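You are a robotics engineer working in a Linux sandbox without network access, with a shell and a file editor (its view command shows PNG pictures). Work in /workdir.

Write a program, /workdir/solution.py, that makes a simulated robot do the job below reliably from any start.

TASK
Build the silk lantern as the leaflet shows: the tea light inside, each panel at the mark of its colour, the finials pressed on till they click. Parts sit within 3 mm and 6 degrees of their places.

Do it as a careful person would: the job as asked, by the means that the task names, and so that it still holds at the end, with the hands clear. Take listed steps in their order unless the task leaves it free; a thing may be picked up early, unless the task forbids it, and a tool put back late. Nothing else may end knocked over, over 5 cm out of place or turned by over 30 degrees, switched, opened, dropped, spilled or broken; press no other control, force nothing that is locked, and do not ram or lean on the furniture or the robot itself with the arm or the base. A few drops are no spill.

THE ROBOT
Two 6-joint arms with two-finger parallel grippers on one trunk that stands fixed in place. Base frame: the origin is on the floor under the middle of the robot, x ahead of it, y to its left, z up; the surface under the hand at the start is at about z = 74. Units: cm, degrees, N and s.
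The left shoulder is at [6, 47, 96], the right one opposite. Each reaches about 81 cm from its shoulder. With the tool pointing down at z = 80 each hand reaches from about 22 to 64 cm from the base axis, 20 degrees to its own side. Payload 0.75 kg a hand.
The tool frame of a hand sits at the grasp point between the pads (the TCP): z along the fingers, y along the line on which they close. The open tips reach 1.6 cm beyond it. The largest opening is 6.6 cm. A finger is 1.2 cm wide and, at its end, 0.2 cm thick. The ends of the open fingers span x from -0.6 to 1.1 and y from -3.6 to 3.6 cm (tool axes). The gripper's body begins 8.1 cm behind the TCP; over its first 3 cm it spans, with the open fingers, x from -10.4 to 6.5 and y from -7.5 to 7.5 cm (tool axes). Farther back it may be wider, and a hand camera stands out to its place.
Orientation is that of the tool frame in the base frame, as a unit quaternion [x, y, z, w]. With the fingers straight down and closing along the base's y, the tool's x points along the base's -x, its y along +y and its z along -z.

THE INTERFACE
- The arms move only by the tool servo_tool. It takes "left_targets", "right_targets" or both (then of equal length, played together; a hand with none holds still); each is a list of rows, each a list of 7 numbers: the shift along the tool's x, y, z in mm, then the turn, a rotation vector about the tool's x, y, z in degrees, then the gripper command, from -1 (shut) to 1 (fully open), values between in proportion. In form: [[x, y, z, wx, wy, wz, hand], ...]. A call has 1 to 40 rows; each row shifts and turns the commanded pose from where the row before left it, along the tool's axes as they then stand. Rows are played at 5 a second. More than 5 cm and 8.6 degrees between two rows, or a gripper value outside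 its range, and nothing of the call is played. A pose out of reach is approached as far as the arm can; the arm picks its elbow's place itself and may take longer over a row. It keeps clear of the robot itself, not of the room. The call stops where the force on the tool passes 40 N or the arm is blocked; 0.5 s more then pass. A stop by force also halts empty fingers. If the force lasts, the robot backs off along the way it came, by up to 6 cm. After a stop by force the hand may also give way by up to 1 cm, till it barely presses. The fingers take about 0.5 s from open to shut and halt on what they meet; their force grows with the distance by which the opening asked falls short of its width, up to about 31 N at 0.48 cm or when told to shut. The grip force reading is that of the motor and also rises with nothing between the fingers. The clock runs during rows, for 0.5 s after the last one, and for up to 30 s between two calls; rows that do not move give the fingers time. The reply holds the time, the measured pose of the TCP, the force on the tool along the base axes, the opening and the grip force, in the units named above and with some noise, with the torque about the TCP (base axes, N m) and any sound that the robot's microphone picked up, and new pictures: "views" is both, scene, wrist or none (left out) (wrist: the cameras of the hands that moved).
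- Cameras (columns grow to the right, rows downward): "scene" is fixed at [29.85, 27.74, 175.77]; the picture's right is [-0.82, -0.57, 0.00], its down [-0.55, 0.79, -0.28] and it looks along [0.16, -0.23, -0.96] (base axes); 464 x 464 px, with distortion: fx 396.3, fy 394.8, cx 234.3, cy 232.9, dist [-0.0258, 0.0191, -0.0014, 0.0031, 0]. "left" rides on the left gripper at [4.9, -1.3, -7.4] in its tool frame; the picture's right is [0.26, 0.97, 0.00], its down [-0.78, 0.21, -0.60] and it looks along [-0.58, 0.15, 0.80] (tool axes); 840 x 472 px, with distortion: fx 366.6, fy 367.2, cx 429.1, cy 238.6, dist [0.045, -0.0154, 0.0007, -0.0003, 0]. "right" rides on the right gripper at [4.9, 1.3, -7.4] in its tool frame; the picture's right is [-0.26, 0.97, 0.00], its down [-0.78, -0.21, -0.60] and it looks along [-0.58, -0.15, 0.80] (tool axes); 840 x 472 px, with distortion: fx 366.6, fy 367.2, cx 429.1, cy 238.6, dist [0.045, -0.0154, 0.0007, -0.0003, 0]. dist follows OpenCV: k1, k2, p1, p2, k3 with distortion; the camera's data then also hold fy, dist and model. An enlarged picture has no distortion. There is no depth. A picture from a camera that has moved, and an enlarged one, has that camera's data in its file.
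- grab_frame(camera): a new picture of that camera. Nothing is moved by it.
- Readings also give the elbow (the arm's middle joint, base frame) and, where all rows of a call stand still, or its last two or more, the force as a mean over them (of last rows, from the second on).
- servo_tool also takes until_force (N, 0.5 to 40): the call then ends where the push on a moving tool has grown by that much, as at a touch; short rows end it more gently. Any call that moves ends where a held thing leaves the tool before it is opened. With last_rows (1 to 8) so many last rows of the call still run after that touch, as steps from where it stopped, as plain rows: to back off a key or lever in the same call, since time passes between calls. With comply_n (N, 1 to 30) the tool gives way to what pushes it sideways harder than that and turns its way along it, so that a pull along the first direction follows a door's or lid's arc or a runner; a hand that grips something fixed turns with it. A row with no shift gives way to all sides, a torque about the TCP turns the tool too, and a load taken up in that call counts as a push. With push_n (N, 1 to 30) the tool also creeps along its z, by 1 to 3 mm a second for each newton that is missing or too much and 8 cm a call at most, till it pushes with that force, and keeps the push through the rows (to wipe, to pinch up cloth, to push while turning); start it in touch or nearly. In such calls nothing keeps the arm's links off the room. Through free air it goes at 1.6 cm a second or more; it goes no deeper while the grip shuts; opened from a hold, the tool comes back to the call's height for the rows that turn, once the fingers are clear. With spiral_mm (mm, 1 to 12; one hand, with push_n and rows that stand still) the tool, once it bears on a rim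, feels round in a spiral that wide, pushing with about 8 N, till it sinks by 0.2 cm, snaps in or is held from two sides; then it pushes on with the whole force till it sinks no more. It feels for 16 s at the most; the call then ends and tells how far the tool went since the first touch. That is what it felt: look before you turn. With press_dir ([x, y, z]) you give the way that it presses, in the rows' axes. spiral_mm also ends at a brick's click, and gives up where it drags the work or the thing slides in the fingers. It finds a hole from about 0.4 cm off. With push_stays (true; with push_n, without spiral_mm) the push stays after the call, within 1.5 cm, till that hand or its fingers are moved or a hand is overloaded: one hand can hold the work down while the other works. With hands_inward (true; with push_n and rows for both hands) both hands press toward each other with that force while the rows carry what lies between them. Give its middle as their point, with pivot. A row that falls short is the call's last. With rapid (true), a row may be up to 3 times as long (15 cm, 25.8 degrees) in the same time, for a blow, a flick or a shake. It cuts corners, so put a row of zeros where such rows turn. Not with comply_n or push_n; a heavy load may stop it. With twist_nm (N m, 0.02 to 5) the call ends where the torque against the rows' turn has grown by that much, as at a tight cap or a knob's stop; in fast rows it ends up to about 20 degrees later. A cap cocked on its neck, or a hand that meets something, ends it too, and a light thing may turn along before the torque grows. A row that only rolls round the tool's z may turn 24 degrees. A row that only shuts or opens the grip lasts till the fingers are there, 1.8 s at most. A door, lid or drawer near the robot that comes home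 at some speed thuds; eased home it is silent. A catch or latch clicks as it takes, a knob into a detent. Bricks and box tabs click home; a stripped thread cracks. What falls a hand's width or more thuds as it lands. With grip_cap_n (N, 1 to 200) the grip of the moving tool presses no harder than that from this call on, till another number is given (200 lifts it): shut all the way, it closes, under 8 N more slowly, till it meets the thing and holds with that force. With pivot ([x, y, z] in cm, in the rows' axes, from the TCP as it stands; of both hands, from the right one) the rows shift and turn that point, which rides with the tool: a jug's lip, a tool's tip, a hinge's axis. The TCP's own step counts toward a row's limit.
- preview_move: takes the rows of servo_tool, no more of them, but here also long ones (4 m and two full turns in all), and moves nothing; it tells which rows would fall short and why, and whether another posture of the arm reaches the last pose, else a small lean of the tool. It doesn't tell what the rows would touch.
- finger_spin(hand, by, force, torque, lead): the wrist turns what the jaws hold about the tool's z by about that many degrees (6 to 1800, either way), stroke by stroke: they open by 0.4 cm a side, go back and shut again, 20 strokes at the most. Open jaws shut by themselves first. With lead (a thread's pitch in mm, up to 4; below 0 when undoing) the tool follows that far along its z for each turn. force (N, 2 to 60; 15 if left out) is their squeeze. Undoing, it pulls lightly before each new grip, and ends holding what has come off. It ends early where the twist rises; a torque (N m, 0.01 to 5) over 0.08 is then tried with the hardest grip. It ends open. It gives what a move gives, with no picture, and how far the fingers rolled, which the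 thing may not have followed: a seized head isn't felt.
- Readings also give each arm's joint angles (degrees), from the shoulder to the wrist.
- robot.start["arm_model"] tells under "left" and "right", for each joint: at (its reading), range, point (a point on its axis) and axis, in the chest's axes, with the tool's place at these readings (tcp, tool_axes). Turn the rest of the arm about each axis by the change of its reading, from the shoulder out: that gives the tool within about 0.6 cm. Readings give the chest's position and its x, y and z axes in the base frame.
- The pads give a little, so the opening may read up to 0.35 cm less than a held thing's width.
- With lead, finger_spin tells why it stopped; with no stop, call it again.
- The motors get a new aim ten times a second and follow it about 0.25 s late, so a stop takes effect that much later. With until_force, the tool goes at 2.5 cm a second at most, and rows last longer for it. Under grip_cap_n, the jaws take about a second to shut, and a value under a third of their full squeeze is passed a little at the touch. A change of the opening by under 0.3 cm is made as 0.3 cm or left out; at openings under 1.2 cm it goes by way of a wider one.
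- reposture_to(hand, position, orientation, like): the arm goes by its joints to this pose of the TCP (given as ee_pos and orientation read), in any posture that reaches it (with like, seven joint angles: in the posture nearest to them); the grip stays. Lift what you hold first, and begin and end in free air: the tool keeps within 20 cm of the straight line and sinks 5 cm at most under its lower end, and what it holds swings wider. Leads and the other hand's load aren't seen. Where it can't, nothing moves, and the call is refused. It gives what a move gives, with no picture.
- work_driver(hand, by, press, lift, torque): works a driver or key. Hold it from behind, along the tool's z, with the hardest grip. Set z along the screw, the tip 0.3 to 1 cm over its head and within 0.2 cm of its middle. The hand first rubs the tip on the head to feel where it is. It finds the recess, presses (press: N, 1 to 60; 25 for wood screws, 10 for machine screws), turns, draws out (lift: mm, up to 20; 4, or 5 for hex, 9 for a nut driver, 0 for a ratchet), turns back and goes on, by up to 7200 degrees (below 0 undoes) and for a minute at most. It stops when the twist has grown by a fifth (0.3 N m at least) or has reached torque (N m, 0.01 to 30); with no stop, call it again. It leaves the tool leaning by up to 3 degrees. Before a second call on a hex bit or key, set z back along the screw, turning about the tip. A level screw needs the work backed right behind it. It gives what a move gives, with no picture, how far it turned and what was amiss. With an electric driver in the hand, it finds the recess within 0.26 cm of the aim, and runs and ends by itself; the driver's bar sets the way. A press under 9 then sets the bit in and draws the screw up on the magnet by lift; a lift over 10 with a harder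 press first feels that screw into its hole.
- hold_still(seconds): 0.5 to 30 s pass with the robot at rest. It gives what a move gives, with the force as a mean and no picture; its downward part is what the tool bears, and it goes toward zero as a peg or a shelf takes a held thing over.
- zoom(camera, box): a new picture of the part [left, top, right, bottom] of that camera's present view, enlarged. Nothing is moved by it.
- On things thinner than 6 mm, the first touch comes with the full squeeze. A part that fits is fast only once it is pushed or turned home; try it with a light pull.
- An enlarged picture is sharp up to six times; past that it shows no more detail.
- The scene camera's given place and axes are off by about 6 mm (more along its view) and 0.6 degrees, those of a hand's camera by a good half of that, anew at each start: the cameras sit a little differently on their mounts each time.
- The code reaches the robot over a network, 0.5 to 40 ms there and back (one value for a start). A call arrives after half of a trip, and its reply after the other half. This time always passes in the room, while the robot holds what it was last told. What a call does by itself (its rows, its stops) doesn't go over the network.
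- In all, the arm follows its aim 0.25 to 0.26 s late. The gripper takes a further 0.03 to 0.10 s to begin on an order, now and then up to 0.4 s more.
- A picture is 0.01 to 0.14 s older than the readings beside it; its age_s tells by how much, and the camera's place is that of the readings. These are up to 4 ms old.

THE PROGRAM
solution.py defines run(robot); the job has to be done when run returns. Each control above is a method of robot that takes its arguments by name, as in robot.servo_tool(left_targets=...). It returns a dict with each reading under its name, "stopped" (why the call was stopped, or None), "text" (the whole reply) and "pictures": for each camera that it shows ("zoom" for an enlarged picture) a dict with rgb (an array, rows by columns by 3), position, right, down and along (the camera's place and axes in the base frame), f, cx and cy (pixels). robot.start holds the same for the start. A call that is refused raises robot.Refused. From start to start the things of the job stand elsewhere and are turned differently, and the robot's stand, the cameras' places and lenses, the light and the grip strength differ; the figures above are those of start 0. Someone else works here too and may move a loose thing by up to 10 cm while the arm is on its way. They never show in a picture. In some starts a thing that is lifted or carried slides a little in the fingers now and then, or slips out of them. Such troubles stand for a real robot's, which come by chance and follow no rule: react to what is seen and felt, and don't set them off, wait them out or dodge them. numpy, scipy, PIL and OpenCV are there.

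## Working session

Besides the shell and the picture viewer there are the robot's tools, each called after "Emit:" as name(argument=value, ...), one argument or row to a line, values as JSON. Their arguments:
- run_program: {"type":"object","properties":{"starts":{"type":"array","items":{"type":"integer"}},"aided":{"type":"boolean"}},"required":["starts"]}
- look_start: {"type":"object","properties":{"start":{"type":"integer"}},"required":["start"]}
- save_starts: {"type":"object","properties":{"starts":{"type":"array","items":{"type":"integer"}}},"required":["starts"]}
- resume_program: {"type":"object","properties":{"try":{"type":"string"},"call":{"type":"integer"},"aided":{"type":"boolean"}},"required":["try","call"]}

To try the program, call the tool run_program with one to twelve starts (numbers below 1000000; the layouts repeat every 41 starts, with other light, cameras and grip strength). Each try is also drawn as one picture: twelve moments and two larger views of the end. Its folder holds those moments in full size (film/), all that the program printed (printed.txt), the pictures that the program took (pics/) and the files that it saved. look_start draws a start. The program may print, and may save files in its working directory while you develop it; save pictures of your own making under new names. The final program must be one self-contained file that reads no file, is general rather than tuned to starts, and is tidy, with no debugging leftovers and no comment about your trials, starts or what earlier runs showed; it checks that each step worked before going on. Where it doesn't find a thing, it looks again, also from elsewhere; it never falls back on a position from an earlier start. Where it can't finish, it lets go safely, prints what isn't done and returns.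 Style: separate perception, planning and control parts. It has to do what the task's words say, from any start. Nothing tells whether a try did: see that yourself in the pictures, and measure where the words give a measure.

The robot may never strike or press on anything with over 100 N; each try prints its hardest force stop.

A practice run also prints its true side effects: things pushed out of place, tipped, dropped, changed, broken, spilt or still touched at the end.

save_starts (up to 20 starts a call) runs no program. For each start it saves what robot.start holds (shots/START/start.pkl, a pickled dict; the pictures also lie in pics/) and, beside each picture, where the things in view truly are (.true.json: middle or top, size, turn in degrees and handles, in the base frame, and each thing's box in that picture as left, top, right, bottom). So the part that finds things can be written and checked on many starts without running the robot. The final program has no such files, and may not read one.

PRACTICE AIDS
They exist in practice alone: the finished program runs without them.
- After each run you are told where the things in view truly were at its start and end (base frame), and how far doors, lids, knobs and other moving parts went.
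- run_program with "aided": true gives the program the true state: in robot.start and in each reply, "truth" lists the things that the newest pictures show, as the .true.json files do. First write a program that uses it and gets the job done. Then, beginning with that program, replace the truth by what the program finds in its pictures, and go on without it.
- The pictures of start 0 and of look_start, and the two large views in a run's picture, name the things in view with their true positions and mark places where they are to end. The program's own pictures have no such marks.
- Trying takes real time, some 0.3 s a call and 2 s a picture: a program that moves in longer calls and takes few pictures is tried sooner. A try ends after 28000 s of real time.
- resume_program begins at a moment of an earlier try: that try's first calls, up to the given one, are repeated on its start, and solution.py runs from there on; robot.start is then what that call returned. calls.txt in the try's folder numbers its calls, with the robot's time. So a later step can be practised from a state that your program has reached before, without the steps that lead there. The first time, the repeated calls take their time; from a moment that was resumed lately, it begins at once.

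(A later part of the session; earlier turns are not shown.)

```bash
cd /workdir && cat src/f_planning.py
```

```text
# =============================================================================
# Planning
# =============================================================================

class Trouble(Exception):
    """A step did not go as planned."""


DOWN = np.diag([-1., 1, -1])


def grasp(point, tilt, depth):
    """A tool pose that closes along a thing's y, with `point` on the pads, `depth` from their tips.

    A positive tilt puts the camera on the hand's high side.
    """
    rotation = turn(EY * tilt * DEG) @ DOWN
    return pose_of(point - rotation @ (Gripper.PAD_MIDDLE, 0, Gripper.TIP - depth), rotation)


def backed(pose, distance):
    """A tool pose drawn back along the fingers."""
    return pose @ pose_of(-EZ * distance)


def raised(poses, height):
    return pose_of(EZ * height) @ poses


def both_ways(*tilts):
    return sorted({*tilts, *(-tilt for tilt in tilts)})


# Per kind of part: its width in the grip, the opening to take it with, the lift that frees it,
# how far above its seat it first meets the lantern, and its grasps with what each costs in sight.
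Handling = namedtuple("Handling", "width opening lift entry play grasps")
HANDLING = {
    "base": Handling(.6, 2.6, 1., 0, 0,
                     [(flat_pose(ROD_SPOT, ROD_SPOT, 0, k * np.pi / 4) @ grasp(EZ * z, tilt, .6), z / 4)
                      for z in (9, 12.2) for k in range(8) for tilt in (-25, 0, 15, 30, 45)]),
    "light": Handling(3.8, 5.4, 1.5, PLATE_TOP - RECESS, .08,
                      [(grasp(EZ * 1.4, tilt, .55), 0) for tilt in both_ways(0, 10, 20, 30, 45, 90)]),
    "post": Handling(2.2, 4.2, 1.5, ROD_TOP - SEAT, .06,
                     [(grasp(EZ * 8.2, tilt, .9), max(0, -8 - tilt, tilt - 20) / 15)
                      for tilt in both_ways(0, 8, 15, 22, 30, 38, 46, 54, 62, 90)]),
    "panel": Handling(.3, 2.4, 2.5, SEAT + POST_HEIGHT - PLATE_TOP, .04,
                      [(grasp(np.array([x, 0, 8.3]), tilt, .8), (x + 2) / 5 + max(0, -tilt) / 20)
                       for x in (-2, -1, 0, 1, 2) for tilt in both_ways(0, 10, 20, 30, 40)]),
    "frame": Handling(3.0, 4.4, 1.5, ROD_TOP - SEAT - POST_HEIGHT, .06,
                      [(grasp(np.array([0, y, .5]), tilt, .35), abs(tilt) / 20)
                       for y in (5.1, -5.1) for tilt in both_ways(0, 10, 20, 30)]),
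    "finial": Handling(1.8, 3.2, 1.5, ROD_TOP - SEAT - POST_HEIGHT - FRAME_THICK, .06,
                       [(grasp(EZ * .9, tilt, .65 - min(abs(tilt), 80) / 300), max(0, tilt + 20) / 30)
                        for tilt in both_ways(0, 10, 20, 32, 45, 65, 90, 110)])}
HOVER, APPROACH = 4.5, 2.5
# Poses at which the lower edge of the shut finger tips bears on the top of a finial.
PRESSES = np.array([grasp(EZ * FINIAL_HEIGHT, tilt, 0) @ pose_of(EX * .4 * np.sign(tilt))
                    for tilt in both_ways(0, 10, 20, 32)])


class Obstacles:
    """Solid boxes and a floor, for measuring how much room is left around a set of balls."""

    # The robot's own deck and the columns of its arms.
    DECK_EDGE = np.array([17.8, 83.3])
    ROBOT = np.array([((0, 0, DECK_EDGE[1] - 20), (DECK_EDGE[0], 70, 20)),
                      ((6, 47, 96), (9, 9, 13)), ((6, -47, 96), (9, 9, 13))])

    def __init__(self, solids):
        solids = [*solids, (self.ROBOT, np.eye(4))]
        frames = np.array([pose @ pose_of(centre) for boxes, pose in solids for centre, _ in boxes])
        self.centres, self.axes = frames[:, :3, 3], frames[:, :3, :3]
        self.halves = np.array([half for boxes, _ in solids for _, half in boxes])

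    def room(self, balls, pose, floor=TABLE):
        points, radii = carry(pose, balls[:, :3]), balls[:, 3]
        low, high = points.min(axis=0) - 4, points.max(axis=0) + 4
        extent = np.einsum("nij,nj->ni", np.abs(self.axes), self.halves)
        near = np.all((self.centres + extent > low) & (self.centres - extent < high), axis=1)
        outside = np.abs((points - self.centres[near, None]) @ self.axes[near]) - self.halves[near, None]
        distances = norm(np.maximum(outside, 0), axis=2) + np.minimum(outside.max(axis=2), 0)
        return min(np.min(distances - radii, initial=3), np.min(points[:, 2] - radii) - floor)


# One carry: the arm, the turn under which the thing is taken, the grasp, the pose to bring it to,
# which of the goals that is (None for a stop on the way), and the cost of all that is still to do.
Leg = namedtuple("Leg", "limb variant grasp target goal cost")


class Planner:
    """Chooses where to look from, how to take and bring the parts, and the ways between."""

    RELAY, TRAIL = 4., 24.
    CLEAR_HEIGHT = TABLE + 15.5

    def __init__(self, scene, eyes):
        self.scene, self.eyes = scene, eyes
        self.stands, self.blocked, self.setbacks, self.bad_sites, self.homes, self.lane = {}, {}, [], [], {}, []

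    def shun(self, tool):
        """Notes a tool pose at which something went wrong, so that others are tried first."""
        self.setbacks = [*self.setbacks[-5:], tool]

    @staticmethod
    def strain(limb, tools):
        """Grows as the joints near their limits, the arm is stretched or the hand nears the robot's deck."""
        margin = limb.kinematics.margin(limb.joints_for(tools))
        spare = np.maximum(limb.kinematics.SPAN - norm(limb.kinematics.wrist(tools), axis=-1), 0)
        beyond = np.maximum(tools[..., ::2, :] @ Gripper.BACK.T - Obstacles.DECK_EDGE[:, None], 0)
        off_deck = norm(beyond, axis=-2).min(axis=-1)
        return np.where((margin > 0) & (off_deck > 3),
                        np.exp(-np.abs(margin) / (7 * DEG)) + 3 * np.exp(-spare / .9) + np.exp(3 - off_deck), np.inf)

    def effort(self, limb, tools, rise):
        """The cost of working at tool poses, from which the hand has to rise and to draw back."""
        tilt = np.arccos(np.clip(-tools[..., 2, 2], -1, 1))
        cost, down = np.full(tilt.shape, np.inf), tilt < 63.5 * DEG
        tools = tools[down]
        cost[down] = (tilt[down] / (30 * DEG)) ** 2 + np.max(
            [self.strain(limb, poses) for poses in (tools, raised(tools, rise), backed(tools, HOVER))], axis=0)
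        for setback in self.setbacks:
            cost[down] += 2 * np.exp(-np.sum(((tools - setback) * (2, 2, 2, .5)) ** 2, axis=(1, 2)))
        return cost

    @staticmethod
    def hand_fits(obstacles, tool, opening, rise, floor=TABLE, least=0.):
        balls = Gripper.balls(opening)
        poses = [tool, *(backed(tool, back) for back in (1.5, 3, HOVER)),
                 *(raised(tool, height) for height in np.arange(rise, 0, -2.5))]
        return all(obstacles.room(balls, pose, floor) > least for pose in poses)

    def footing(self, thing, tools, opening):
        """A cost for grasps whose finger tips come down lower than a board, but not over bare table."""
        tips = np.array([(Gripper.PAD_MIDDLE, side * (opening / 2 + .1), Gripper.TIP) for side in (1, -1)])
        tips = tips @ tools[..., :3, :3].swapaxes(-1, -2) + tools[..., None, :3, 3]
        room = self.eyes.read_cells(self.room_on_table(thing, 1)[1], tips)
        return np.sum((tips[..., 2] < TABLE + BOARD_THICK + .2) * np.exp(-room / .5), axis=-1)

    # ---- Carrying -------------------------------------------------------------------------------

    def room_on_table(self, but, rim=5):
        """For each cell of the table, the distance to the nearest one that may not be bare."""
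        cells, bare = table_grid(self.eyes.CELL), self.eyes.bare_table()
        outlines = [(carry(thing.pose(), thing.shape.point), thing is but)
                    for thing in self.scene.known() if thing.parent is None]
        outlines += [(carry(rack, box_balls(*RACK, 30, 0)[:, :3]), False) for rack in self.lane]
        for points, freed in sorted(outlines, key=lambda outline: not outline[1]):
            hull = cv2.convexHull(np.round((points[:, 1::-1] - cells[0, 0, 1::-1]) / self.eyes.CELL).astype(np.int32))
            cv2.fillConvexPoly(bare, hull, int(freed))
            if freed:
                cv2.polylines(bare, [hull], True, 1, rim)
        return cells, cv2.distanceTransform(np.pad(bare, 1), cv2.DIST_L2, 5)[1:-1, 1:-1] * self.eyes.CELL

    def stops(self, thing):
        """Poses on the bare table at which a thing can be set down to be taken anew."""
        (cells, room), shape = self.room_on_table(thing), thing.shape
        on_its_side = abs(thing.pose()[2, 2]) < .75
        points = cells[room > 2 + (shape.radius if on_its_side else np.abs(shape.point[:, :2]).max() * 1.4)]
        reaches = np.array([norm((points - limb.kinematics.shoulder)[:, :2], axis=1) for limb in self.scene.limbs.values()])
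        near = points[np.argsort(np.abs(reaches.min(axis=0) - 47) + .15 * norm(points - thing.centre(), axis=1))]
        shared = points[np.argsort(reaches.max(axis=0))]
        points = np.vstack([near[distinct(near, 7, 12)], shared[distinct(shared, 4, 6)]])
        stops = [flat_pose(*point, yaw * DEG) for point in points for yaw in ((0,) if shape.round else (0, 30, 60))]
        if on_its_side:
            side = lying(shape.height, HANDLING[thing.kind].width / 2)
            stops += [flat_pose(*point, yaw * DEG) @ side for point in points[:4] for yaw in range(0, 360, 45)]
        return stops

    @staticmethod
    def headroom(thing):
        """How high over its seat a part is clear of the lantern."""
        return max(HANDLING[thing.kind].entry + APPROACH, ROD_TOP + 1 - SEATS[thing.kind][0][2, 3])

    def lift(self, thing):
        """How far a part has to be lifted to come free."""
        return self.headroom(thing) if thing.parent is self.scene.base else HANDLING[thing.kind].lift

    def carrying(self, thing, goals):
        """The next leg of the best way to bring a thing to one of the goal poses."""
        scene, handling, symmetries = self.scene, HANDLING[thing.kind], thing.shape.symmetries
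        limbs, holder = list(scene.limbs.values()), scene.holder(thing)
        grasps, handicaps = map(list, zip(*handling.grasps))
        if holder:
            grasps.append(inverse(thing.local))
            handicaps.append(handicaps[np.argmin([norm(each - grasps[-1]) for each in grasps[:-1]])])
        places = np.array([thing.pose(), *goals, *([] if thing.kind == "panel" else self.stops(thing))])
        is_goal = (np.arange(len(places)) > 0) & (np.arange(len(places)) <= len(goals))
        rises = np.where(is_goal, self.headroom(thing), handling.lift)
        rises[0] = self.lift(thing)
        tools = (places[:, None] @ symmetries)[:, :, None] @ np.array(grasps)
        costs = np.array([[self.effort(limb, *place) for place in zip(tools, rises)] for limb in limbs])
        costs[:, is_goal] += handicaps
        costs[:, 0] += self.footing(thing, tools[0], handling.opening)
        floors = (thing.shape.point @ places[:, 2, :3].T).min(axis=0) + places[:, 2, 3]
        floors[floors > TABLE + SEAT + POST_HEIGHT / 2] = TABLE
        if holder:
            costs[..., -1][[limb is not holder for limb in limbs]] = costs[:, 0] = np.inf
            costs[limbs.index(holder), 0, 0, -1] = 0
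        obstacles, cleared = Obstacles(scene.solids(but=(thing, *limbs))), set()
        while True:
            least = costs.min(axis=2)
            legs = (least[:, :, None] + least[:, None]).transpose(1, 2, 0, 3).reshape(len(places), len(places), -1)
            to_go, prices = np.where(is_goal, 0, np.inf), legs.min(axis=2)
            for _ in range(2):
                to_go = np.where(is_goal, 0, self.RELAY + np.min(prices + to_go, axis=1))
            to_go[0] = np.inf
            cost, here, ends = np.min(prices[0] + to_go), 0, []
            if not np.isfinite(cost):
                raise Trouble(f"no way to bring the {thing.name} to its place")
            while not is_goal[here]:
                there = np.argmin(prices[here] + to_go)
                arm, hold = divmod(legs[here, there].argmin(), len(grasps))
                ends += [(arm, place, costs[arm, place, :, hold].argmin(), hold) for place in (here, there)]
                here = there
            for end in ends[bool(holder):]:
                if end not in cleared and not self.hand_fits(obstacles, tools[end[1:]], handling.opening, rises[end[1]],
                                                             floors[end[1]], -.3 if holder and end[3] == len(grasps) - 1 else 0):
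                    costs[:, end[1], end[2], end[3]] = np.inf
                    break
                cleared.add(end)
            else:
                (arm, _, variant, hold), (_, place, turned, _) = ends[:2]
                return Leg(limbs[arm], symmetries[variant], grasps[hold], places[place] @ symmetries[turned],
                           place - 1 if is_goal[place] else None, cost)

    def pressing(self, finial):
        """The arm and the pose, in a finial's frame, with which to press on it."""
        limbs, holds = list(self.scene.limbs.values()), (finial.shape.symmetries[:, None] @ PRESSES).reshape(-1, 4, 4)
        tools, obstacles = finial.pose() @ holds, Obstacles(self.scene.solids(but=(finial, *limbs)))
        costs = np.array([self.effort(limb, tools, APPROACH) for limb in limbs])
        for arm, hold in zip(*np.unravel_index(np.argsort(costs, axis=None), costs.shape)):
            if np.isfinite(costs[arm, hold]) and self.hand_fits(obstacles, tools[hold], 0, APPROACH):
                return limbs[arm], holds[hold]
        raise Trouble("no way to press on the finial")

    # ---- The place of the base ------------------------------------------------------------------

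    def blocked_holds(self, thing, holds):
        """Infinite for each hold at which the hand would meet the lantern as it stands in this part's step."""
        if thing.kind not in self.blocked:
            scene, seat = self.scene, SEATS[thing.kind][0]
            shapes = {each.kind: each.shape for each in scene.things}
            solids = [(shapes[kind].boxes, each) for kind in STEPS[1:STEPS.index(thing.kind) + 1]
                      for each in SEATS[kind] if each is not seat]
            lantern = Obstacles([(boxes, raised(shifted(pose, 60 * EX), TABLE))
                                 for boxes, pose in [(scene.base.shape.boxes, np.eye(4)), *solids]])
            self.blocked[thing.kind] = np.where(
                [[self.hand_fits(lantern, tool, HANDLING[thing.kind].opening, self.headroom(thing)) for tool in tools]
                 for tools in raised(shifted(seat, 60 * EX), TABLE) @ holds], 0, np.inf)
        return self.blocked[thing.kind]

    def awkwardness(self, bases, jobs):
        """For poses of the base, what it would cost to do some jobs: a part, its seat and a weight each."""
        total, limbs = np.zeros(len(bases)), self.scene.limbs.values()
        for thing, seat, weight in jobs:
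            handling, symmetries = HANDLING[thing.kind], thing.shape.symmetries
            grasps, handicaps = map(np.array, zip(*handling.grasps))
            holds = symmetries[::2 if thing.shape.round else 1, None] @ grasps
            picks = np.array([self.effort(limb, thing.pose() @ holds, handling.lift).min(axis=0) for limb in limbs])
< truncated lines 262-265 >
...              picks = np.minimum(picks, picks.min() + 1.5 * self.RELAY)
            goals, extras = bases @ seat, self.blocked_holds(thing, holds) + handicaps
            puts = np.array([np.min(self.effort(limb, goals[:, None, None] @ holds, self.headroom(thing)) + extras, axis=1)
                             for limb in limbs])
            shoulder = min((limb.kinematics.shoulder for limb in limbs), key=lambda point: norm(point - thing.centre()))
            total += weight * np.minimum((picks[:, None] + puts).min(axis=(0, 2)),
                                         norm((goals[:, :3, 3] - shoulder)[:, :2], axis=1).clip(50) - 35)
        for site in self.bad_sites:
            total += 20 * np.exp(-(norm((bases - site)[:, :2, 3], axis=1) / 3) ** 2)
        return total

    def trails(self, corner, count):
        """Random ways of one rod with two straight legs each, and how the base would trail behind it."""
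        base, rng = self.scene.base.pose(), self.eyes.rng
        rod = carry(base, SEATS["post"][corner][:3, 3])[:2]
        ends = rng.uniform((22, -18), (base[0, 3] + 8, 20), (count, 2))
        bends = (rod + ends) / 2 + rng.normal(size=(count, 2)) * rng.uniform(0, 5, (count, 1))
        rods = np.concatenate([np.linspace(rod + 0 * ends, bends, 10, endpoint=False), np.linspace(bends, ends, 11)])
        headings = [np.full(count, np.arctan2(*(rod - base[:2, 3])[::-1]))]
        for dx, dy in np.diff(rods, axis=0).transpose(0, 2, 1):
            headings.append(headings[-1] + (np.cos(headings[-1]) * dy - np.sin(headings[-1]) * dx) / self.TRAIL)
        headings = np.array(headings)[..., None]
        centres = rods - ROD_SPOT * 2 ** .5 * np.concatenate([np.cos(headings), np.sin(headings)], axis=-1)
        cloud = np.concatenate([centres, headings - headings[0] + yaw_of(base)], axis=-1).transpose(1, 0, 2)
        return flat_poses(cloud.reshape(-1, 3), TABLE).reshape(count, -1, 4, 4)

    def sliding(self, jobs):
        """How to drag the base by a rod to where the arms reach it better, or None.

        The leg comes with the moves of the hand along the way.
        """
        scene, handling, room = self.scene, HANDLING["base"], self.room_on_table(self.scene.base)[1]
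        limbs, start = list(scene.limbs.values()), scene.base.pose()
        rim = at_height(np.linspace(square(7.4), np.roll(square(7.4), 1, 0), 6, endpoint=False).reshape(-1, 2), 0)
        options = []
        for corner in range(4):
            ways = self.trails(corner, 1500)
            outlines = rim @ ways[..., :2, :3].swapaxes(-1, -2) + ways[..., None, :2, 3]
            space = self.eyes.read_cells(room, outlines).min(axis=2)
            fine = np.flatnonzero((space.min(axis=1) >= min(1.2, space[0, 0])) & (space[:, -1] > 1.4))
            fine = fine[np.argsort(ways[fine, -1, 0, 3] + .5 * np.abs(ways[fine, -1, 1, 3]))]
            ends = np.c_[ways[fine, -1, :2, 3], 12 * ways[fine, -1, :2, 0]]
            options += [(corner, ways[k], space[k, -1]) for k in fine[distinct(ends, 1.3, 70)]]
        present, *costs = self.awkwardness(np.array([start, *(way[-1] for _, way, _ in options)]), jobs)
        costs = np.add(costs, [1 / space for *_, space in options])
        obstacles = Obstacles(scene.solids(but=limbs))
        grasps, handicaps = map(np.array, zip(*handling.grasps))
        for k in np.argsort(costs)[:np.sum(costs < present - 1.5)]:
            corner, way, _ = options[k]
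            shifts = (way @ SEATS["post"][corner] - start @ SEATS["post"][corner]) * np.outer((1, 1, 0, 0), (0, 0, 0, 1))
            tools = start @ QUARTERS[corner] @ grasps
            prices = np.array([self.effort(limb, tools + shifts[::5, None], HOVER).max(axis=0) + handicaps for limb in limbs])
            for arm, hold in zip(*np.unravel_index(np.argsort(prices, axis=None), prices.shape)):
                if np.isfinite(prices[arm, hold]) and self.hand_fits(obstacles, tools[hold], handling.opening, 0):
                    return Leg(limbs[arm], QUARTERS[corner], grasps[hold], way[-1], None, costs[k]), shifts + np.eye(4)
        return None

    # ---- The place of the rack ------------------------------------------------------------------

    def racked(self):
        """The panels in the rack from near to far, the direction of their row, and how far it has been drawn."""
        panels = sorted((panel for panel in self.scene.panels.values() if panel.known and not panel.parent),
                        key=lambda panel: panel.centre()[0])
        if not panels:
            return [], EX, 0
        heading = wrapped(yaw_of(panels[0].pose()) + np.pi / 2, np.pi)
        row = np.array([np.cos(heading), np.sin(heading), 0])
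        drawn = [(self.homes.setdefault(panel, panel.centre()) - panel.centre()) @ row for panel in panels]
        return panels, row, drawn[0]

    def drawing(self):
        """How to move the rack by its first panel, as that panel, its leg and the moves on the way, or None.

        The rack is drawn nearer if its last panel is hard to reach, and pushed back before the first one leaves it.
        """
        scene, handling, limbs = self.scene, HANDLING["panel"], list(self.scene.limbs.values())
        panels, row, drawn = self.racked()
        if not panels:
            return None
        first, last = panels[0], panels[-1]
        limb = min(limbs, key=lambda each: norm(each.kinematics.shoulder - last.centre()))
        holds = (last.shape.symmetries[:, None] @ np.array([hold for hold, _ in handling.grasps])).reshape(-1, 4, 4)
        end = max(self.homes.values(), key=lambda home: home @ row)
        rack = flat_pose(*(end - (RACK_END + drawn) * row)[:2], TABLE, np.arctan2(row[1], row[0]))
        if first is last:
            shifts = np.arange(drawn, 2, -.5)
        else:
            around, lining = Obstacles(scene.solids(but=(*panels, scene.light, *limbs))), box_balls(*RACK, 1., 0)
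            least_room, costs = min(.8, around.room(lining, rack, 0) - .3), {}
            for shift in np.arange(0, min(drawn - 9.5, -.1), -1):
                if around.room(lining, shifted(rack, shift * row), 0) < least_room:
                    break
                costs[shift] = self.effort(limb, shifted(last.pose(), shift * row) @ holds, handling.lift).min() - shift / 5
            shifts = [shift for shift in sorted(costs, key=costs.get) if costs[0] > max(2.6, costs[shift] + .5)]
        obstacles = Obstacles(scene.solids(but=(first, *limbs)))
        for shift in shifts:
            moves = np.array([pose_of(part * shift * row) for part in np.linspace(0, 1, 9)])
            tools = (moves @ first.pose())[:, None] @ holds
            prices = self.effort(limb, tools, handling.lift).max(axis=0) + np.abs(holds[:, 0, 3])
            for hold in np.argsort(prices)[:np.isfinite(prices).sum()]:
                if self.hand_fits(obstacles, tools[0, hold], handling.opening, 0):
                    self.lane.append(moves[-1] @ rack)
                    return first, Leg(limb, np.eye(4), holds[hold], moves[-1] @ first.pose(), None, prices[hold]), moves
        return None

    # ---- Ways -----------------------------------------------------------------------------------

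    def load(self, limb, gap):
        """Balls around a hand and what it holds, in the tool frame, and what is in their way."""
        held, balls = self.scene.held(limb), [Gripper.balls(gap)]
        for thing in held:
            lining = np.vstack([box_balls(centre, half, .9, .2) for centre, half in thing.shape.boxes])
            balls.append(np.c_[carry(thing.local, lining[:, :3]), lining[:, 3]])
        return np.vstack(balls), Obstacles(self.scene.solids(but=(limb, *held)))

    def lifts(self, limb, joints, balls):
        """Postures above the given one, the first being itself, each with its lowest point."""
        tool, postures = limb.tool_at(joints), [joints]
        inward = limb.kinematics.shoulder - tool[:3, 3]
        inward = np.r_[inward[:2], 0] / norm(inward[:2])
        amounts = np.arange(0, 16, 1.)
        for height in (3, 6, 9, 12, 15, 19):
            high = raised(tool, height)
            for poses in ([shifted(high, inward * amount) for amount in amounts],
                          [nudged(high, np.r_[0, 0, 0, np.cross(EZ, inward) * amount / 20]) for amount in amounts]):
                solutions = limb.joints_for(np.array(poses))
                fine = np.flatnonzero(limb.kinematics.margin(solutions) > 0)
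                if len(fine) and not np.allclose(solutions[fine[0]], postures[-1]):
                    postures.append(solutions[fine[0]])
        return [(posture, np.min(carry(limb.tool_at(posture), balls[:, :3])[:, 2])) for posture in postures]

    def route(self, limb, goal, gap):
        """Joint postures that lead clear of everything to a tool pose, high up if it is far."""
        start, end = limb.joints, limb.joints_for(goal)
        if not limb.kinematics.margin(end) > -6 * DEG:
            raise Trouble("out of reach")
        balls, obstacles = self.load(limb, gap)
        ends = [(pose[:3, 3], obstacles.room(balls, pose)) for pose in (limb.tool.pose(), goal)]

        def length(a, b):
            step = step_between(limb.tool_at(a), limb.tool_at(b))
            return norm(step[:3]) + 10 * np.abs(b - a).max()

        shortfalls = {}

        def shortfall(a, b):
            if (a.tobytes(), b.tobytes()) not in shortfalls:
                poses = [limb.tool_at(joints) for joints in np.linspace(a, b, 2 + int(length(a, b) / 1.2))]
                shortfalls[a.tobytes(), b.tobytes()] = max(
                    min(1.5, *(room - .15 + .2 * norm(pose[:3, 3] - point) for point, room in ends))
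                    - obstacles.room(balls, pose) for pose in poses)
            return shortfalls[a.tobytes(), b.tobytes()]

        options = []
        for (first, low1), (second, low2) in itertools.product(*(self.lifts(limb, joints, balls) for joints in (start, end))):
            span = norm((limb.tool_at(first) - limb.tool_at(second))[:2, 3])
            lowness = max(0, self.CLEAR_HEIGHT - low1) + max(0, self.CLEAR_HEIGHT - low2)
            cost = length(start, first) + length(first, second) + length(second, end) + lowness * np.clip(span / 4 - 1, 0, 3)
            options.append((cost, [start, first, second, end]))
        options = [way for _, way in sorted(options, key=lambda option: option[0])][:60]
        for tolerance in (0, .5, 1.):
            for way in options:
                if all(shortfall(way[k], way[k + 1]) <= tolerance for k in (0, 2, 1)):
                    return [b for a, b in zip(way, way[1:]) if a is not b]
        raise Trouble("no clear way")

    # ---- Viewpoints -----------------------------------------------------------------------------

    def standpoints(self, limb):
        """Tool poses in reach, high above the table."""
        if limb.name not in self.stands:
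            poses = np.array([
                pose_of(limb.kinematics.shoulder * (1, 1, 0)) @ spin(EZ, -limb.kinematics.side * bearing * DEG)
                @ pose_of((radius, 0, z)) @ spin(EY, -tilt * DEG) @ pose_of(rotation=DOWN)
                for bearing in range(-4, 70, 9) for radius in range(26, 63, 6) for z in (94, 101) for tilt in (0, 22)])
            poses = (poses[:, None] @ np.array([spin(EZ, k * np.pi / 6) for k in range(12)])).reshape(-1, 4, 4)
            fine = (self.strain(limb, poses) < .5) & (poses[:, 0, 3] > 22) & (poses[:, 0, 3] < 58)
            self.stands[limb.name] = poses[fine]
        return self.stands[limb.name]

    def sight(self, limb, tools, points):
        """How well each point is seen from each tool pose with the hand open, from 0 to 1."""
        cameras, lens = tools @ limb.camera.local, self.eyes.lenses[limb.name]
        rays = (points - cameras[:, None, :3, 3]).astype(np.float32)
        local, distances = rays @ cameras[:, :3, :3].astype(np.float32), norm(rays, axis=2)
        shown = lens.shows(lens.project(local)) & (local[..., 2] > 3)
        return shown * (rays[..., 2] / distances) ** 2 / (1 + (distances / 38) ** 4)

    def viewpoint(self, limb, points, weights, used):
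        """The tool pose with the best sight of the weighted points that differs from those used."""
        tools = self.standpoints(limb)
        worth = np.concatenate([self.sight(limb, part, points) @ weights for part in np.array_split(tools, 8)])
        joints = limb.joints_for(tools)
        worth /= 1 + .06 * np.abs(joints - limb.joints).max(axis=1)
        for view in used:
            if view.limb is limb:
                apart = norm((joints - view.joints) * [2, 2, 2, 1, 1, .5], axis=1)
                worth *= 1 - .6 * np.exp(-(apart / .5) ** 2)
        return tools[worth.argmax()], worth.max()

    def outlook(self, limb, points, other_eyes, distances, rises, hands=()):
        """A pose from which a hand sees some points near by and otherwise than other eyes do, or None.

        The hands are the boxes and poses of the other hand while it works there.
        """
        lens, middle = self.eyes.lenses[limb.name], points.mean(axis=0)
        home = np.arctan2(*(limb.kinematics.shoulder - middle)[1::-1])
        aim = spin(EX, np.arctan2(100 - lens.centre[1], lens.focal[1]))
        cameras = np.array([
            pose_of(middle) @ spin(EZ, home + bearing * DEG) @ spin(EY, -rise * DEG) @ pose_of(EX * distance)
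            @ spin(EY, -np.pi / 2) for bearing in range(-180, 180, 18) for rise in rises for distance in distances])
        rolls = np.array([spin(EZ, k * np.pi / 6) @ aim for k in range(12)])
        stands = np.concatenate([[limb.tool.pose()], (cameras[:, None] @ rolls).reshape(-1, 4, 4) @ inverse(limb.camera.local)])
        stands = stands[self.strain(limb, stands) < .8]
        if hands:
            stands = stands[(stands[:, 1, 3] - middle[1]) * limb.kinematics.side > 7]
        eyes = (stands @ limb.camera.local)[:, :3, 3]
        rays = middle - eyes
        worth = np.min([norm(np.cross(rays, middle - eye), axis=1) / norm(middle - eye) for eye in other_eyes], axis=0)
        worth /= norm(rays, axis=1) ** 1.6
        travel = np.abs(limb.joints_for(stands) - limb.joints).max(axis=1)
        worth *= (self.sight(limb, stands, points) > 0).mean(axis=1) ** 2 / (1 + .1 * travel + .5 * (travel > 1e-3))
        limbs = self.scene.limbs.values()
        solids = self.scene.solids(but=(*limbs, *filter(self.scene.holder, self.scene.things)))
        obstacles, balls = Obstacles([*solids, *hands]), Gripper.balls(Gripper.OPEN)
        for k in np.argsort(-worth)[:300]:
            hidden = np.any([blocked(carry(inverse(pose), eyes[k]), carry(inverse(pose), points), boxes, 0)
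                             for boxes, pose in [*solids, *hands[:1]]], axis=0)
            if hidden.mean() < .3 and obstacles.room(balls, stands[k], TABLE + 1.5) > 2.5:
                return stands[k]
        return None
```

```bash
cd /workdir && cat src/h_task.py
```

```text
# =============================================================================
# Task
# =============================================================================

class Builder:
    """Does the job. What is to be done next always follows from what is known of the scene."""

    def __init__(self, robot):
        self.scene = Scene(robot.start)
        self.eyes = Eyes(self.scene)
        self.planner = Planner(self.scene, self.eyes)
        self.arms = {limb: Arm(robot, self.scene, limb) for limb in self.scene.limbs.values()}
        self.views, self.watched_from, self.parked, self.sited, self.rack_moves = [], [], set(), {}, 0
        for limb, arm in self.arms.items():
            self.eyes.view(limb, robot.start["pictures"][limb.name])
        for arm in self.arms.values():
            arm.synchronise()

    def note(self, *words):
        pass

    # ---- Moving and looking ---------------------------------------------------------------------

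    def other(self, limb):
        return next(each for each in self.arms if each is not limb)

    def apart(self, limb, goal):
        """Whether the other hand is well off to its own side of a pose."""
        return (goal - self.other(limb).tool.pose())[1, 3] * limb.kinematics.side > 22

    def go(self, limb, goal, watched=False):
        """Takes a hand to a pose by a clear way, once the other hand is aside."""
        other = self.other(limb)
        if not (watched or self.apart(limb, goal)):
            self.park(other)
        self.parked.discard(limb)
        self.arms[limb].travel(self.planner.route(limb, goal, limb.gap))

    def park(self, limb):
        if limb not in self.parked:
            aside = pose_of((30, 44 * limb.kinematics.side, 102), DOWN)
            self.arms[limb].travel(self.planner.route(limb, aside, limb.gap))
            self.parked.add(limb)

    def snap(self, limb):
        self.views = [*self.views[-11:], self.eyes.view(limb, self.arms[limb].picture())]
        return self.views[-1]

    def look(self, limbs, *things):
        """Refines the poses of things from new pictures; one that is not there is forgotten."""
        views = [self.snap(limb) for limb in limbs]
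        verdicts = [[self.eyes.track(view, thing) for thing in things] for view in views]
        for thing, seen in zip(things, zip(*verdicts)):
            if False in seen and True not in seen and not thing.settled:
                if self.scene.holder(thing):
                    thing.loosen(3 * thing.slack)
                    raise Trouble(f"the {thing.name} has moved in the fingers")
                thing.forget()
                self.views = views
                raise Trouble(f"the {thing.name} is not where it was")

    def free_limbs(self):
        return [limb for limb in self.arms if not self.scene.held(limb)]

    def look_at(self, limb, points, weights):
        """Takes a picture of the weighted points from a new side, and tells how well each was seen."""
        tool = self.planner.viewpoint(limb, points, weights, self.views)[0]
        self.arms[limb].grip(Gripper.OPEN)
        with suppress(Trouble):
            self.go(limb, tool)
        self.snap(limb)
        return self.planner.sight(limb, tool[None], points)[0]

    def search(self, things, rounds):
        """Looks around until all of these things are found, or for so many rounds."""
        points = table_grid(2., TABLE + 3).reshape(-1, 3)
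        prior = np.exp(-((points[:, 0] - 46) / 22) ** 4 - ((points[:, 1] + 2) / 44) ** 4)
        unseen, hunches = np.ones(len(points)), []
        for attempt in range(rounds):
            missing = [thing for thing in things if not thing.known]
            if not missing:
                break
            interest = prior * (1 - .9 * self.eyes.bare_table()[::4, ::4].ravel())
            for hunch in hunches:
                interest += 10 * np.exp(-(norm((points - hunch)[:, :2], axis=1) / 2.5) ** 2) / np.sqrt(unseen + .01)
            for place in [thing.last_seen for thing in missing if thing.last_seen is not None]:
                interest += 10 * np.exp(-(norm((points - place)[:, :2], axis=1) / (8 + 3 * attempt)) ** 2)
            limbs = sorted(self.free_limbs(), key=lambda limb: limb in self.parked)
            for limb in limbs:
                own = interest / (1 + np.exp(-(points[:, 1] * limb.kinematics.side + 6) / 4))
                if len(limbs) == 1 or own @ unseen > .3 * interest @ unseen:
                    for _ in range(4 if len(missing) > 8 else 2):
                        unseen *= 1 - .65 * self.look_at(limb, points, own * unseen)
            hunches = []
            for shape in dict.fromkeys(thing.shape for thing in missing):
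                hunches += self.eyes.find([thing for thing in missing if thing.shape is shape], self.views)
            self.note("search", attempt, [thing.name for thing in things if not thing.known], np.round(hunches))

    def study(self, thing):
        """Finds a small part anew from near by, since from afar it is not plain how it lies."""
        centre, views = thing.centre(), []
        limb = min(self.free_limbs(), key=lambda limb: norm(limb.kinematics.shoulder - centre))
        thing.forget()
        eyes = [centre + 50 * EZ]
        for _ in range(3):
            stand = self.planner.outlook(limb, centre + .8 * np.eye(3), eyes, (17, 20, 24, 29), (45, 58, 71))
            if stand is not None:
                eyes.append((stand @ limb.camera.local)[:3, 3])
                self.arms[limb].grip(Gripper.OPEN)
                with suppress(Trouble):
                    self.go(limb, stand)
                    views.append(self.snap(limb))
        self.eyes.find([thing], views or self.views, thorough=True)
        thing.studied = thing.known
        self.note("STUDY", thing.name, centre, thing.known, thing.centre(), tilt_of(thing.pose()) / DEG, [(round(float(t.score), 2), round(tilt_of(t.pose) / DEG)) for t in self.eyes.trials[1][:5]], [(t["centre"], t["tilt"]) for t in truth_of(thing.name) if norm(t["centre"][:2] - centre[:2]) < 3][:1])

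    # ---- Taking and letting go ------------------------------------------------------------------

    @contextmanager
    def closing_in(self, thing, limb, hold, opening):
        """Brings a hand to a pose at a thing, looking on the way. If the block fails, the hand draws back."""
        arm, planned = self.arms[limb], thing.pose() @ hold
        self.planner.shun(planned)
        arm.grip(opening)
        self.go(limb, backed(planned, HOVER))
        try:
            for rise in (2., .7):
                self.look([limb], thing)
                drift = step_between(planned, thing.pose() @ hold)
                self.note("drift", drift[:3].round(2), (drift[3:] / DEG).round(1))
                if norm(drift[:3]) > 1.2 or norm(drift[3:]) > 12 * DEG:
                    raise Trouble(f"the {thing.name} lies otherwise than it seemed")
                if not arm.glide(limb.above(thing.pose() @ hold, rise), carry_on=rise < 1):
                    raise Trouble("the hand met something")
            arm.reach(thing.pose() @ hold)
            yield
        except Trouble:
            arm.grip(opening)
            arm.glide(backed(planned, HOVER))
            raise
        self.planner.setbacks.pop()

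    def seize(self, thing, leg):
        limb, handling = leg.limb, HANDLING[thing.kind]
        with self.closing_in(thing, limb, leg.variant @ leg.grasp, handling.opening):
            self.arms[limb].grip(0)
            self.note("gap", limb.gap)
            if not -.5 < limb.gap - handling.width < .35:
                thing.loosen(thing.slack)
                raise Trouble(f"the fingers missed the {thing.name}")

    def let_go(self, limb, opening):
        arm = self.arms[limb]
        arm.grip(opening)
        arm.glide(backed(limb.tool.pose(), HOVER), speed=6)
        self.views = []

    def take(self, thing, leg):
        """Lifts a part clear of where it lies. The fingers square it up as they shut."""
        limb, lift = leg.limb, self.planner.lift(thing)
        self.seize(thing, leg)
        local = inverse(limb.tool.pose()) @ thing.pose() @ leg.variant
        pads = pose_of((Gripper.PAD_MIDDLE, 0, Gripper.TIP - .7))
        squared = inverse(leg.grasp)
        error = step_between(pads, local @ inverse(squared) @ pads)
        self.note("held", np.r_[error[:3] * 10, error[3:] / DEG].round(1))
        local = nudged(pads, error * (1, 0, 1, 0, 1, 0)) @ inverse(pads) @ squared
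        offset = (local - pads)[:3, 3]
        thing.put(limb.tool, local, doubt((.1, .03, .1), (1, 2, 1), offset), doubt((.3, .03, .4), (2, 8, 2), offset))
        self.views = []
        self.arms[limb].glide(raised(limb.tool.pose(), lift + .5), speed=3)
        self.check_hold(thing, limb)

    def check_hold(self, thing, limb):
        if limb.gap < max(HANDLING[thing.kind].width - .5, .1):
            thing.forget()
            self.views = []
            raise Trouble(f"the {thing.name} has slipped out of the fingers")

    def drag(self, thing, leg, moves):
        """Takes hold of a thing and draws it over the table."""
        limb, arm = leg.limb, self.arms[leg.limb]
        self.seize(thing, leg)
        end, tools = moves[-1] @ limb.tool.pose(), raised(moves[[0, *range(len(moves)), -1]] @ limb.tool.pose(), .3)
        path = limb.joints_for(np.array([between(a, b, part) for a, b in zip(tools, tools[1:]) for part in (.5, 1)]))
        if not np.isnan(path).any() and arm.follow(path):
            arm.glide(end)

    def slide_base(self, leg, moves):
        base, limb = self.scene.base, leg.limb
        self.drag(base, leg, moves)
        offset = (leg.target - limb.tool.pose())[:3, 3] * (1, 1, 0)
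        base.put(None, leg.target, doubt((.5, .5, .02), (.1, .1, 8), offset), base.slack)
        self.let_go(limb, Gripper.OPEN)
        self.look([limb], base)
        self.note("slid", step_between(leg.target, base.pose()))

    def move_rack(self, handle, leg, moves):
        panels = self.planner.racked()[0]
        self.rack_moves += 1
        self.note("DRAW", handle.name, moves[-1][:3, 3])
        self.drag(handle, leg, moves)
        for panel in panels:
            panel.local = moves[-1] @ panel.local
            panel.loosen(panel.slack)
        self.let_go(leg.limb, HANDLING["panel"].opening)
        self.look([leg.limb], *panels)

    def site_base(self, kind):
        """Slides the base to where the arms reach it well in this step, unless it stands there already."""
        base = self.scene.base
        if kind not in self.sited or norm(step_between(self.sited[kind], base.pose()) * (1, 1, 1, 10, 10, 10)) > 2.5:
            jobs = [(thing, seat, 1 if thing.kind == kind else .5) for things in self.to_do()
                    for thing, seat in zip(things, self.seats(things)) if thing.known]
            for _ in range(2):
                plan = self.planner.sliding(jobs)
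                if not plan:
                    break
                self.note("slide", plan[0].limb.name, plan[0].target[:2, 3], yaw_of(plan[0].target) / DEG, plan[0].cost)
                self.slide_base(*plan)
            self.sited = {kind: base.pose()}

    def set_down(self, thing, leg):
        """Puts a held part on the table."""
        limb, arm = leg.limb, self.arms[leg.limb]
        self.go(limb, limb.above(leg.target @ inverse(thing.local), APPROACH))
        self.check_hold(thing, limb)
        self.look([limb], thing)
        arm.hover(thing, leg.target, APPROACH, .8)
        arm.reach(raised(leg.target, .1) @ inverse(thing.local))
        self.note("down", arm.stroke((thing.pose() - leg.target)[2, 3] + .3))
        thing.put(None, nudged(leg.target, step_between(leg.target, thing.pose()) * (1, 1, 0, 0, 0, 1)),
                  doubt((.2, .2, .1), (.2, .2, 3)), doubt((.4, .4, .1), (.2, .2, 5)))
        thing.studied = leg.target[2, 2] > .75
        self.let_go(limb, HANDLING[thing.kind].opening)

    # ---- Putting in -----------------------------------------------------------------------------

    def neighbours(self, thing, seat):
        """The posts between which a panel goes, or the frame onto which a finial goes."""
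        near = {"panel": self.scene.posts, "finial": [self.scene.frame]}.get(thing.kind, ())
        return [each for each in near if self.scene.is_seated(each) and norm((each.local - seat)[:2, 3]) < 8]

    def mouth(self, thing, seat):
        """The pose at which a part first meets the lantern."""
        pose, posts = raised(self.scene.base.pose() @ seat, HANDLING[thing.kind].entry), self.neighbours(thing, seat)
        if len(posts) < 2:
            return pose
        grooves = [carry(inverse(pose) @ post.pose(), [carry(quarter, (.9, 0, POST_HEIGHT * (post.pose()[2, 2] > 0)))
                                                       for quarter in QUARTERS]) for post in posts]
        a, b = (points[norm(points, axis=1).argmin()] for points in grooves)
        return pose @ flat_pose(*(a + b)[:2] / 2, 0, np.arctan((a - b)[1] / (a - b)[0]))

    def watch(self, thing, limbs, seat):
        """Measures a held part against its seat."""
        self.check_hold(thing, limbs[-1])
        self.look(limbs, self.scene.base, *self.neighbours(thing, seat), thing)

    def jostle(self, thing, seat):
        """After a touch, the lantern and the part in the fingers may lie a little otherwise."""
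        self.scene.base.loosen(doubt((.08, .08, 0), (0, 0, .5)))
        for neighbour in self.neighbours(thing, seat):
            neighbour.loosen(.05 * neighbour.slack)
        thing.loosen(.05 * thing.slack)

    def post_watch(self, thing, limb, seat):
        """Sets the free hand where its camera sees a part go in from a new side, if that can be done."""
        watcher, mouth = self.other(limb), self.mouth(thing, seat)
        tools = [raised(mouth, height) @ inverse(thing.local) for height in (0, 5, -HANDLING[thing.kind].entry)]
        rim = thing.shape.point[thing.shape.point[:, 2] < 2.5]
        stand = None if thing.kind == "light" else self.planner.outlook(
            watcher, carry(raised(mouth, 1.), rim[::len(rim) // 20]),
            [(tools[0] @ limb.camera.local)[:3, 3], *self.watched_from[-3:]],
            (19, 24, 30), (25, 38, 50), [(Gripper.boxes(limb.gap), tool) for tool in tools])
        if stand is None:
            self.park(watcher)
            return []
        self.note("watch", stand[:3, 3], stand[:3, 2])
        self.watched_from.append((stand @ watcher.camera.local)[:3, 3])
        if norm(stand - watcher.tool.pose()) > 1e-6:
            self.arms[watcher].grip(Gripper.OPEN)
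            self.go(watcher, stand)
        return [watcher]

    def thread(self, thing, limbs, seat, by_feel):
        """One attempt to start a held part on its rods, in its grooves or in its recess."""
        arm, handling = self.arms[limbs[-1]], HANDLING[thing.kind]
        arm.hover(thing, self.mouth(thing, seat), 1.3)
        self.watch(thing, limbs, seat)
        mouth = self.mouth(thing, seat)
        left = arm.home_in(thing, mouth, handling.play)
        free = arm.limb.force[2]
        for depth in (left + .15, .2, .2, .2, .2):
            arm.stroke(depth)
            error, resisted = step_between(mouth, thing.pose()), arm.limb.force[2] > free + 4.5
            self.note("thread", np.r_[error[:3] * 10, error[3:] / DEG].round(1), arm.limb.force, free)
            if resisted or error[2] < -.28:
                break
        self.jostle(thing, seat)
        depth = min(.9, handling.entry - .1)
        if error[2] < (-.38 if resisted else -.28):
            arm.stroke(max(depth + error[2], .05))
        elif by_feel:
            arm.feel_around()
            self.jostle(thing, seat)
        else:
            return False
        self.watch(thing, limbs, seat)
        error = step_between(self.mouth(thing, seat), thing.pose())
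        self.note("entered", np.r_[error[:3] * 10, error[3:] / DEG].round(1), arm.limb.force)
        return error[2] < -.55 * depth and norm(error[:2]) < .3 and norm(error[3:5]) < max(3 * DEG, .27 / thing.shape.radius)

    def lower(self, thing, limbs, seat):
        """Lowers a started part onto its seat, and tells whether it has got there."""
        arm, entry = self.arms[limbs[-1]], HANDLING[thing.kind].entry
        for _ in range(3):
            goal = raised(self.mouth(thing, seat), -entry)
            height = (thing.pose() - goal)[2, 3]
            for k, rest in enumerate(np.linspace(height, .5, 1 + int((height + .5) / 1.8))[1:]):
                arm.glide(raised(goal, rest) @ inverse(thing.local), speed=3, carry_on=k > 0, until_force=25)
                error = step_between(raised(goal, rest), thing.pose())
                self.note("down", np.r_[error[:3] * 10, error[3:] / DEG].round(1), arm.limb.force)
                if error[2] > .8:
                    break
            free = arm.limb.force[2]
            for _ in range(6):
                height = (thing.pose() - goal)[2, 3]
                if height < -.15 or arm.limb.force[2] > free + 6:
                    break
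                arm.stroke(np.clip(height, .2, .5))
            self.jostle(thing, seat)
            self.watch(thing, limbs, seat)
            error = step_between(self.scene.base.pose() @ seat, thing.pose())
            self.note("lowered", np.r_[error[:3] * 10, error[3:] / DEG].round(1), arm.limb.force)
            if error[2] < (.55 if thing.kind == "finial" else .2):
                return True
            arm.ease_off()
        return False

    def insert(self, thing, limbs, seat, by_feel):
        """One attempt to bring a held part onto its seat. If it fails, the part is lifted clear again."""
        arm, seated = self.arms[limbs[-1]], False
        self.scene.clicked = False
        try:
            seated = self.thread(thing, limbs, seat, by_feel) and self.lower(thing, limbs, seat)
            if seated and thing.kind == "finial":
                arm.press(22, 16)
            elif seated:
                arm.ease_off()
        except Trouble:
            if not self.scene.clicked:
                raise
        finally:
            if not (seated or self.scene.clicked):
                depth = (self.mouth(thing, seat) - thing.pose())[2, 3]
                arm.glide(raised(arm.limb.tool.pose(), depth + APPROACH), speed=3)
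        return seated or self.scene.clicked

    def put_in(self, thing, limb, seat):
        """Takes a held part to its seat and lets go of it there."""
        arm, handling = self.arms[limb], HANDLING[thing.kind]
        self.planner.shun(self.scene.base.pose() @ seat @ inverse(thing.local))
        for _ in range(3):
            limbs = [*self.post_watch(thing, limb, seat), limb]
            for height in dict.fromkeys(np.round((self.planner.headroom(thing) - handling.entry, APPROACH), 1)):
                self.go(limb, limb.above(self.mouth(thing, seat) @ inverse(thing.local), height), watched=True)
                self.watch(thing, limbs, seat)
            if any(self.insert(thing, limbs, seat, attempt > 0 and thing.kind != "panel") for attempt in range(3)):
                break
        else:
            raise Trouble(f"the {thing.name} does not go in")
        self.planner.setbacks.pop()
        self.watched_from = []
        thing.insertions += 1
        self.jostle(thing, seat)
        self.eyes.seat(thing, seat)
        self.let_go(limb, handling.opening)
        thing.clicked, thing.settled = self.scene.clicked, self.scene.clicked or thing.insertions > 2
        self.look(limbs, self.scene.base, *self.neighbours(thing, seat), thing)
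        self.note("RESULT", self.scene.clicked, thing.name, np.array(self.scene.offset(thing, seat)) / (.1, .1, DEG), [(t["centre"], t["yaw"], t["tilt"]) for t in truth_of(thing.name) if norm(t["centre"][:2] - thing.centre()[:2]) < 3][:1])

    def press_home(self, finial):
        """Presses on the top of a finial with the shut finger tips till it clicks."""
        limb, hold = self.planner.pressing(finial)
        arm = self.arms[limb]
        self.scene.clicked = False
        finial.presses += 1
        try:
            with self.closing_in(finial, limb, hold, 0):
                arm.press(22 + 2 * finial.presses, 30)
                self.jostle(finial, finial.local)
                self.note("PRESSED", self.scene.clicked, limb.name, tilt_of(hold) / DEG)
                if not self.scene.clicked:
                    raise Trouble("the finial has not clicked")
            self.let_go(limb, 0)
        finally:
            finial.clicked, finial.settled = self.scene.clicked, self.scene.clicked or finial.settled

    # ---- The leaflet ----------------------------------------------------------------------------

    def advance(self, things, seat):
        """Carries one of several like parts to a seat, or to a stop on the way there."""
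        scene, plans = self.scene, []
        for thing in [thing for thing in things if thing.parent] or things:
            with suppress(Trouble):
                plans.append((self.planner.carrying(thing, [scene.base.pose() @ seat]), thing))
        if not plans:
            self.sited = {}
            self.planner.bad_sites.append(scene.base.pose())
            raise Trouble(f"no way to bring a {things[0].name} to its place")
        leg, thing = min(plans, key=lambda plan: plan[0].cost)
        self.note("PLAN", thing.name, thing.centre(), leg.limb.name, "tilt", np.arcsin(leg.grasp[0, 2]) / -DEG, leg.grasp[:3, 3], leg.goal, leg.cost)
        if not scene.holder(thing):
            self.take(thing, leg)
            leg = self.planner.carrying(thing, [scene.base.pose() @ seat])
        if leg.goal is None:
            self.set_down(thing, leg)
        else:
            self.put_in(thing, leg.limb, inverse(scene.base.pose()) @ leg.target)

    def to_do(self):
        """The parts that are not in place, step by step as the leaflet names them."""
        loose = [thing for thing in self.scene.things if not self.scene.is_seated(thing)
                 or thing.kind == "finial" and not thing.clicked and thing.presses < 3]
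        return [step for kind in STEPS[1:] if (step := [thing for thing in loose if thing.kind == kind])]

    def seats(self, things):
        """The seats for some like parts: a panel's is at its mark, and of the others the farthest come first."""
        scene, kind = self.scene, things[0].kind
        if kind != "panel":
            return sorted(scene.free_seats(kind), key=lambda seat: -(scene.base.pose() @ seat)[:2, 3] @ (1, 1))
        colours = self.eyes.mark_colours()
        return [SEATS[kind][colours.index(panel.name.split()[0])] for panel in things if colours]

    def step(self, things):
        """Does the next bit of a step of the leaflet."""
        scene, kind = self.scene, things[0].kind
        for thing in scene.things:
            thing.settled |= STEPS.index(thing.kind) < STEPS.index(kind) and scene.is_seated(thing)
        holding = [thing for thing in things if scene.holder(thing)]
        for thing in holding:
            self.check_hold(thing, scene.holder(thing))
        self.search([scene.base] + ([] if holding else things), 4)
        if kind == "finial" and scene.base.known and not holding and any(map(scene.is_seated, things)):
            return self.press_home(next(filter(scene.is_seated, things)))
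        things = [thing for thing in things if thing.known and not scene.is_seated(thing)]
        if not (scene.base.known and things):
            raise Trouble(f"the {kind if scene.base.known else 'base'} is not to be found")
        if kind == "panel":
            racked, _, drawn = self.planner.racked()
            things = [panel for panel in things if panel.parent][:1] or [racked[-1 if drawn > 2 else 0]]
        if not self.seats(things):
            self.inspect()
            raise Trouble("the colours of the marks are in doubt")
        if not holding:
            drawing = self.rack_moves < 6 and self.planner.drawing()
            if drawing and kind == "panel":
                return self.move_rack(*drawing)
            self.site_base(kind)
            for thing in things:
                if thing.shape.round and not thing.studied:
                    return self.study(thing)
        return self.advance(things, self.seats(things)[0])

    def inspect(self):
        """Looks the lantern over from both sides."""
        scene = self.scene
        points = carry(scene.base.pose(), [seat[:3, 3] for kind in ("panel", "finial") for seat in SEATS[kind]])
        for limb in self.free_limbs():
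            self.look_at(limb, points, np.ones(len(points)))
            for thing in (scene.base, *filter(scene.is_seated, scene.things)):
                self.eyes.track(self.views[-1], thing)

    def build(self):
        """Works till all is in place or too much has gone wrong."""
        scene, troubles = self.scene, 0
        with suppress(Trouble):
            self.search([scene.base, scene.frame, *scene.panels.values(), scene.light, *scene.posts, *scene.finials], 4)
        for _ in range(70):
            self.note("CHECKPOINT")
            if not self.to_do() or troubles > 8:
                break
            before = sum(map(len, self.to_do()))
            try:
                self.step(self.to_do()[0])
                if not self.to_do():
                    self.inspect()
            except Trouble as trouble:
                print(f"Trouble: {trouble}")
                self.note("TROUBLE", trouble)
                troubles += 1
            if sum(map(len, self.to_do())) < before:
                troubles = 0

    def finish(self):
        """Puts down what is still held, takes the hands away and tells what is not done."""
        for limb in self.arms:
            with suppress(Trouble):
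                for thing in self.scene.held(limb):
                    self.set_down(thing, self.planner.carrying(thing, self.planner.stops(thing)))
            with suppress(Trouble):
                self.park(limb)
        left = [f"{thing.name} ({'no click heard' if self.scene.is_seated(thing) else 'not in place'})"
                for thing in self.scene.things if thing is not self.scene.base
                and not (self.scene.is_seated(thing) and (thing.clicked or thing.kind != "finial"))]
        print("Not done: " + ", ".join(left) if left else "The lantern is built.")
```

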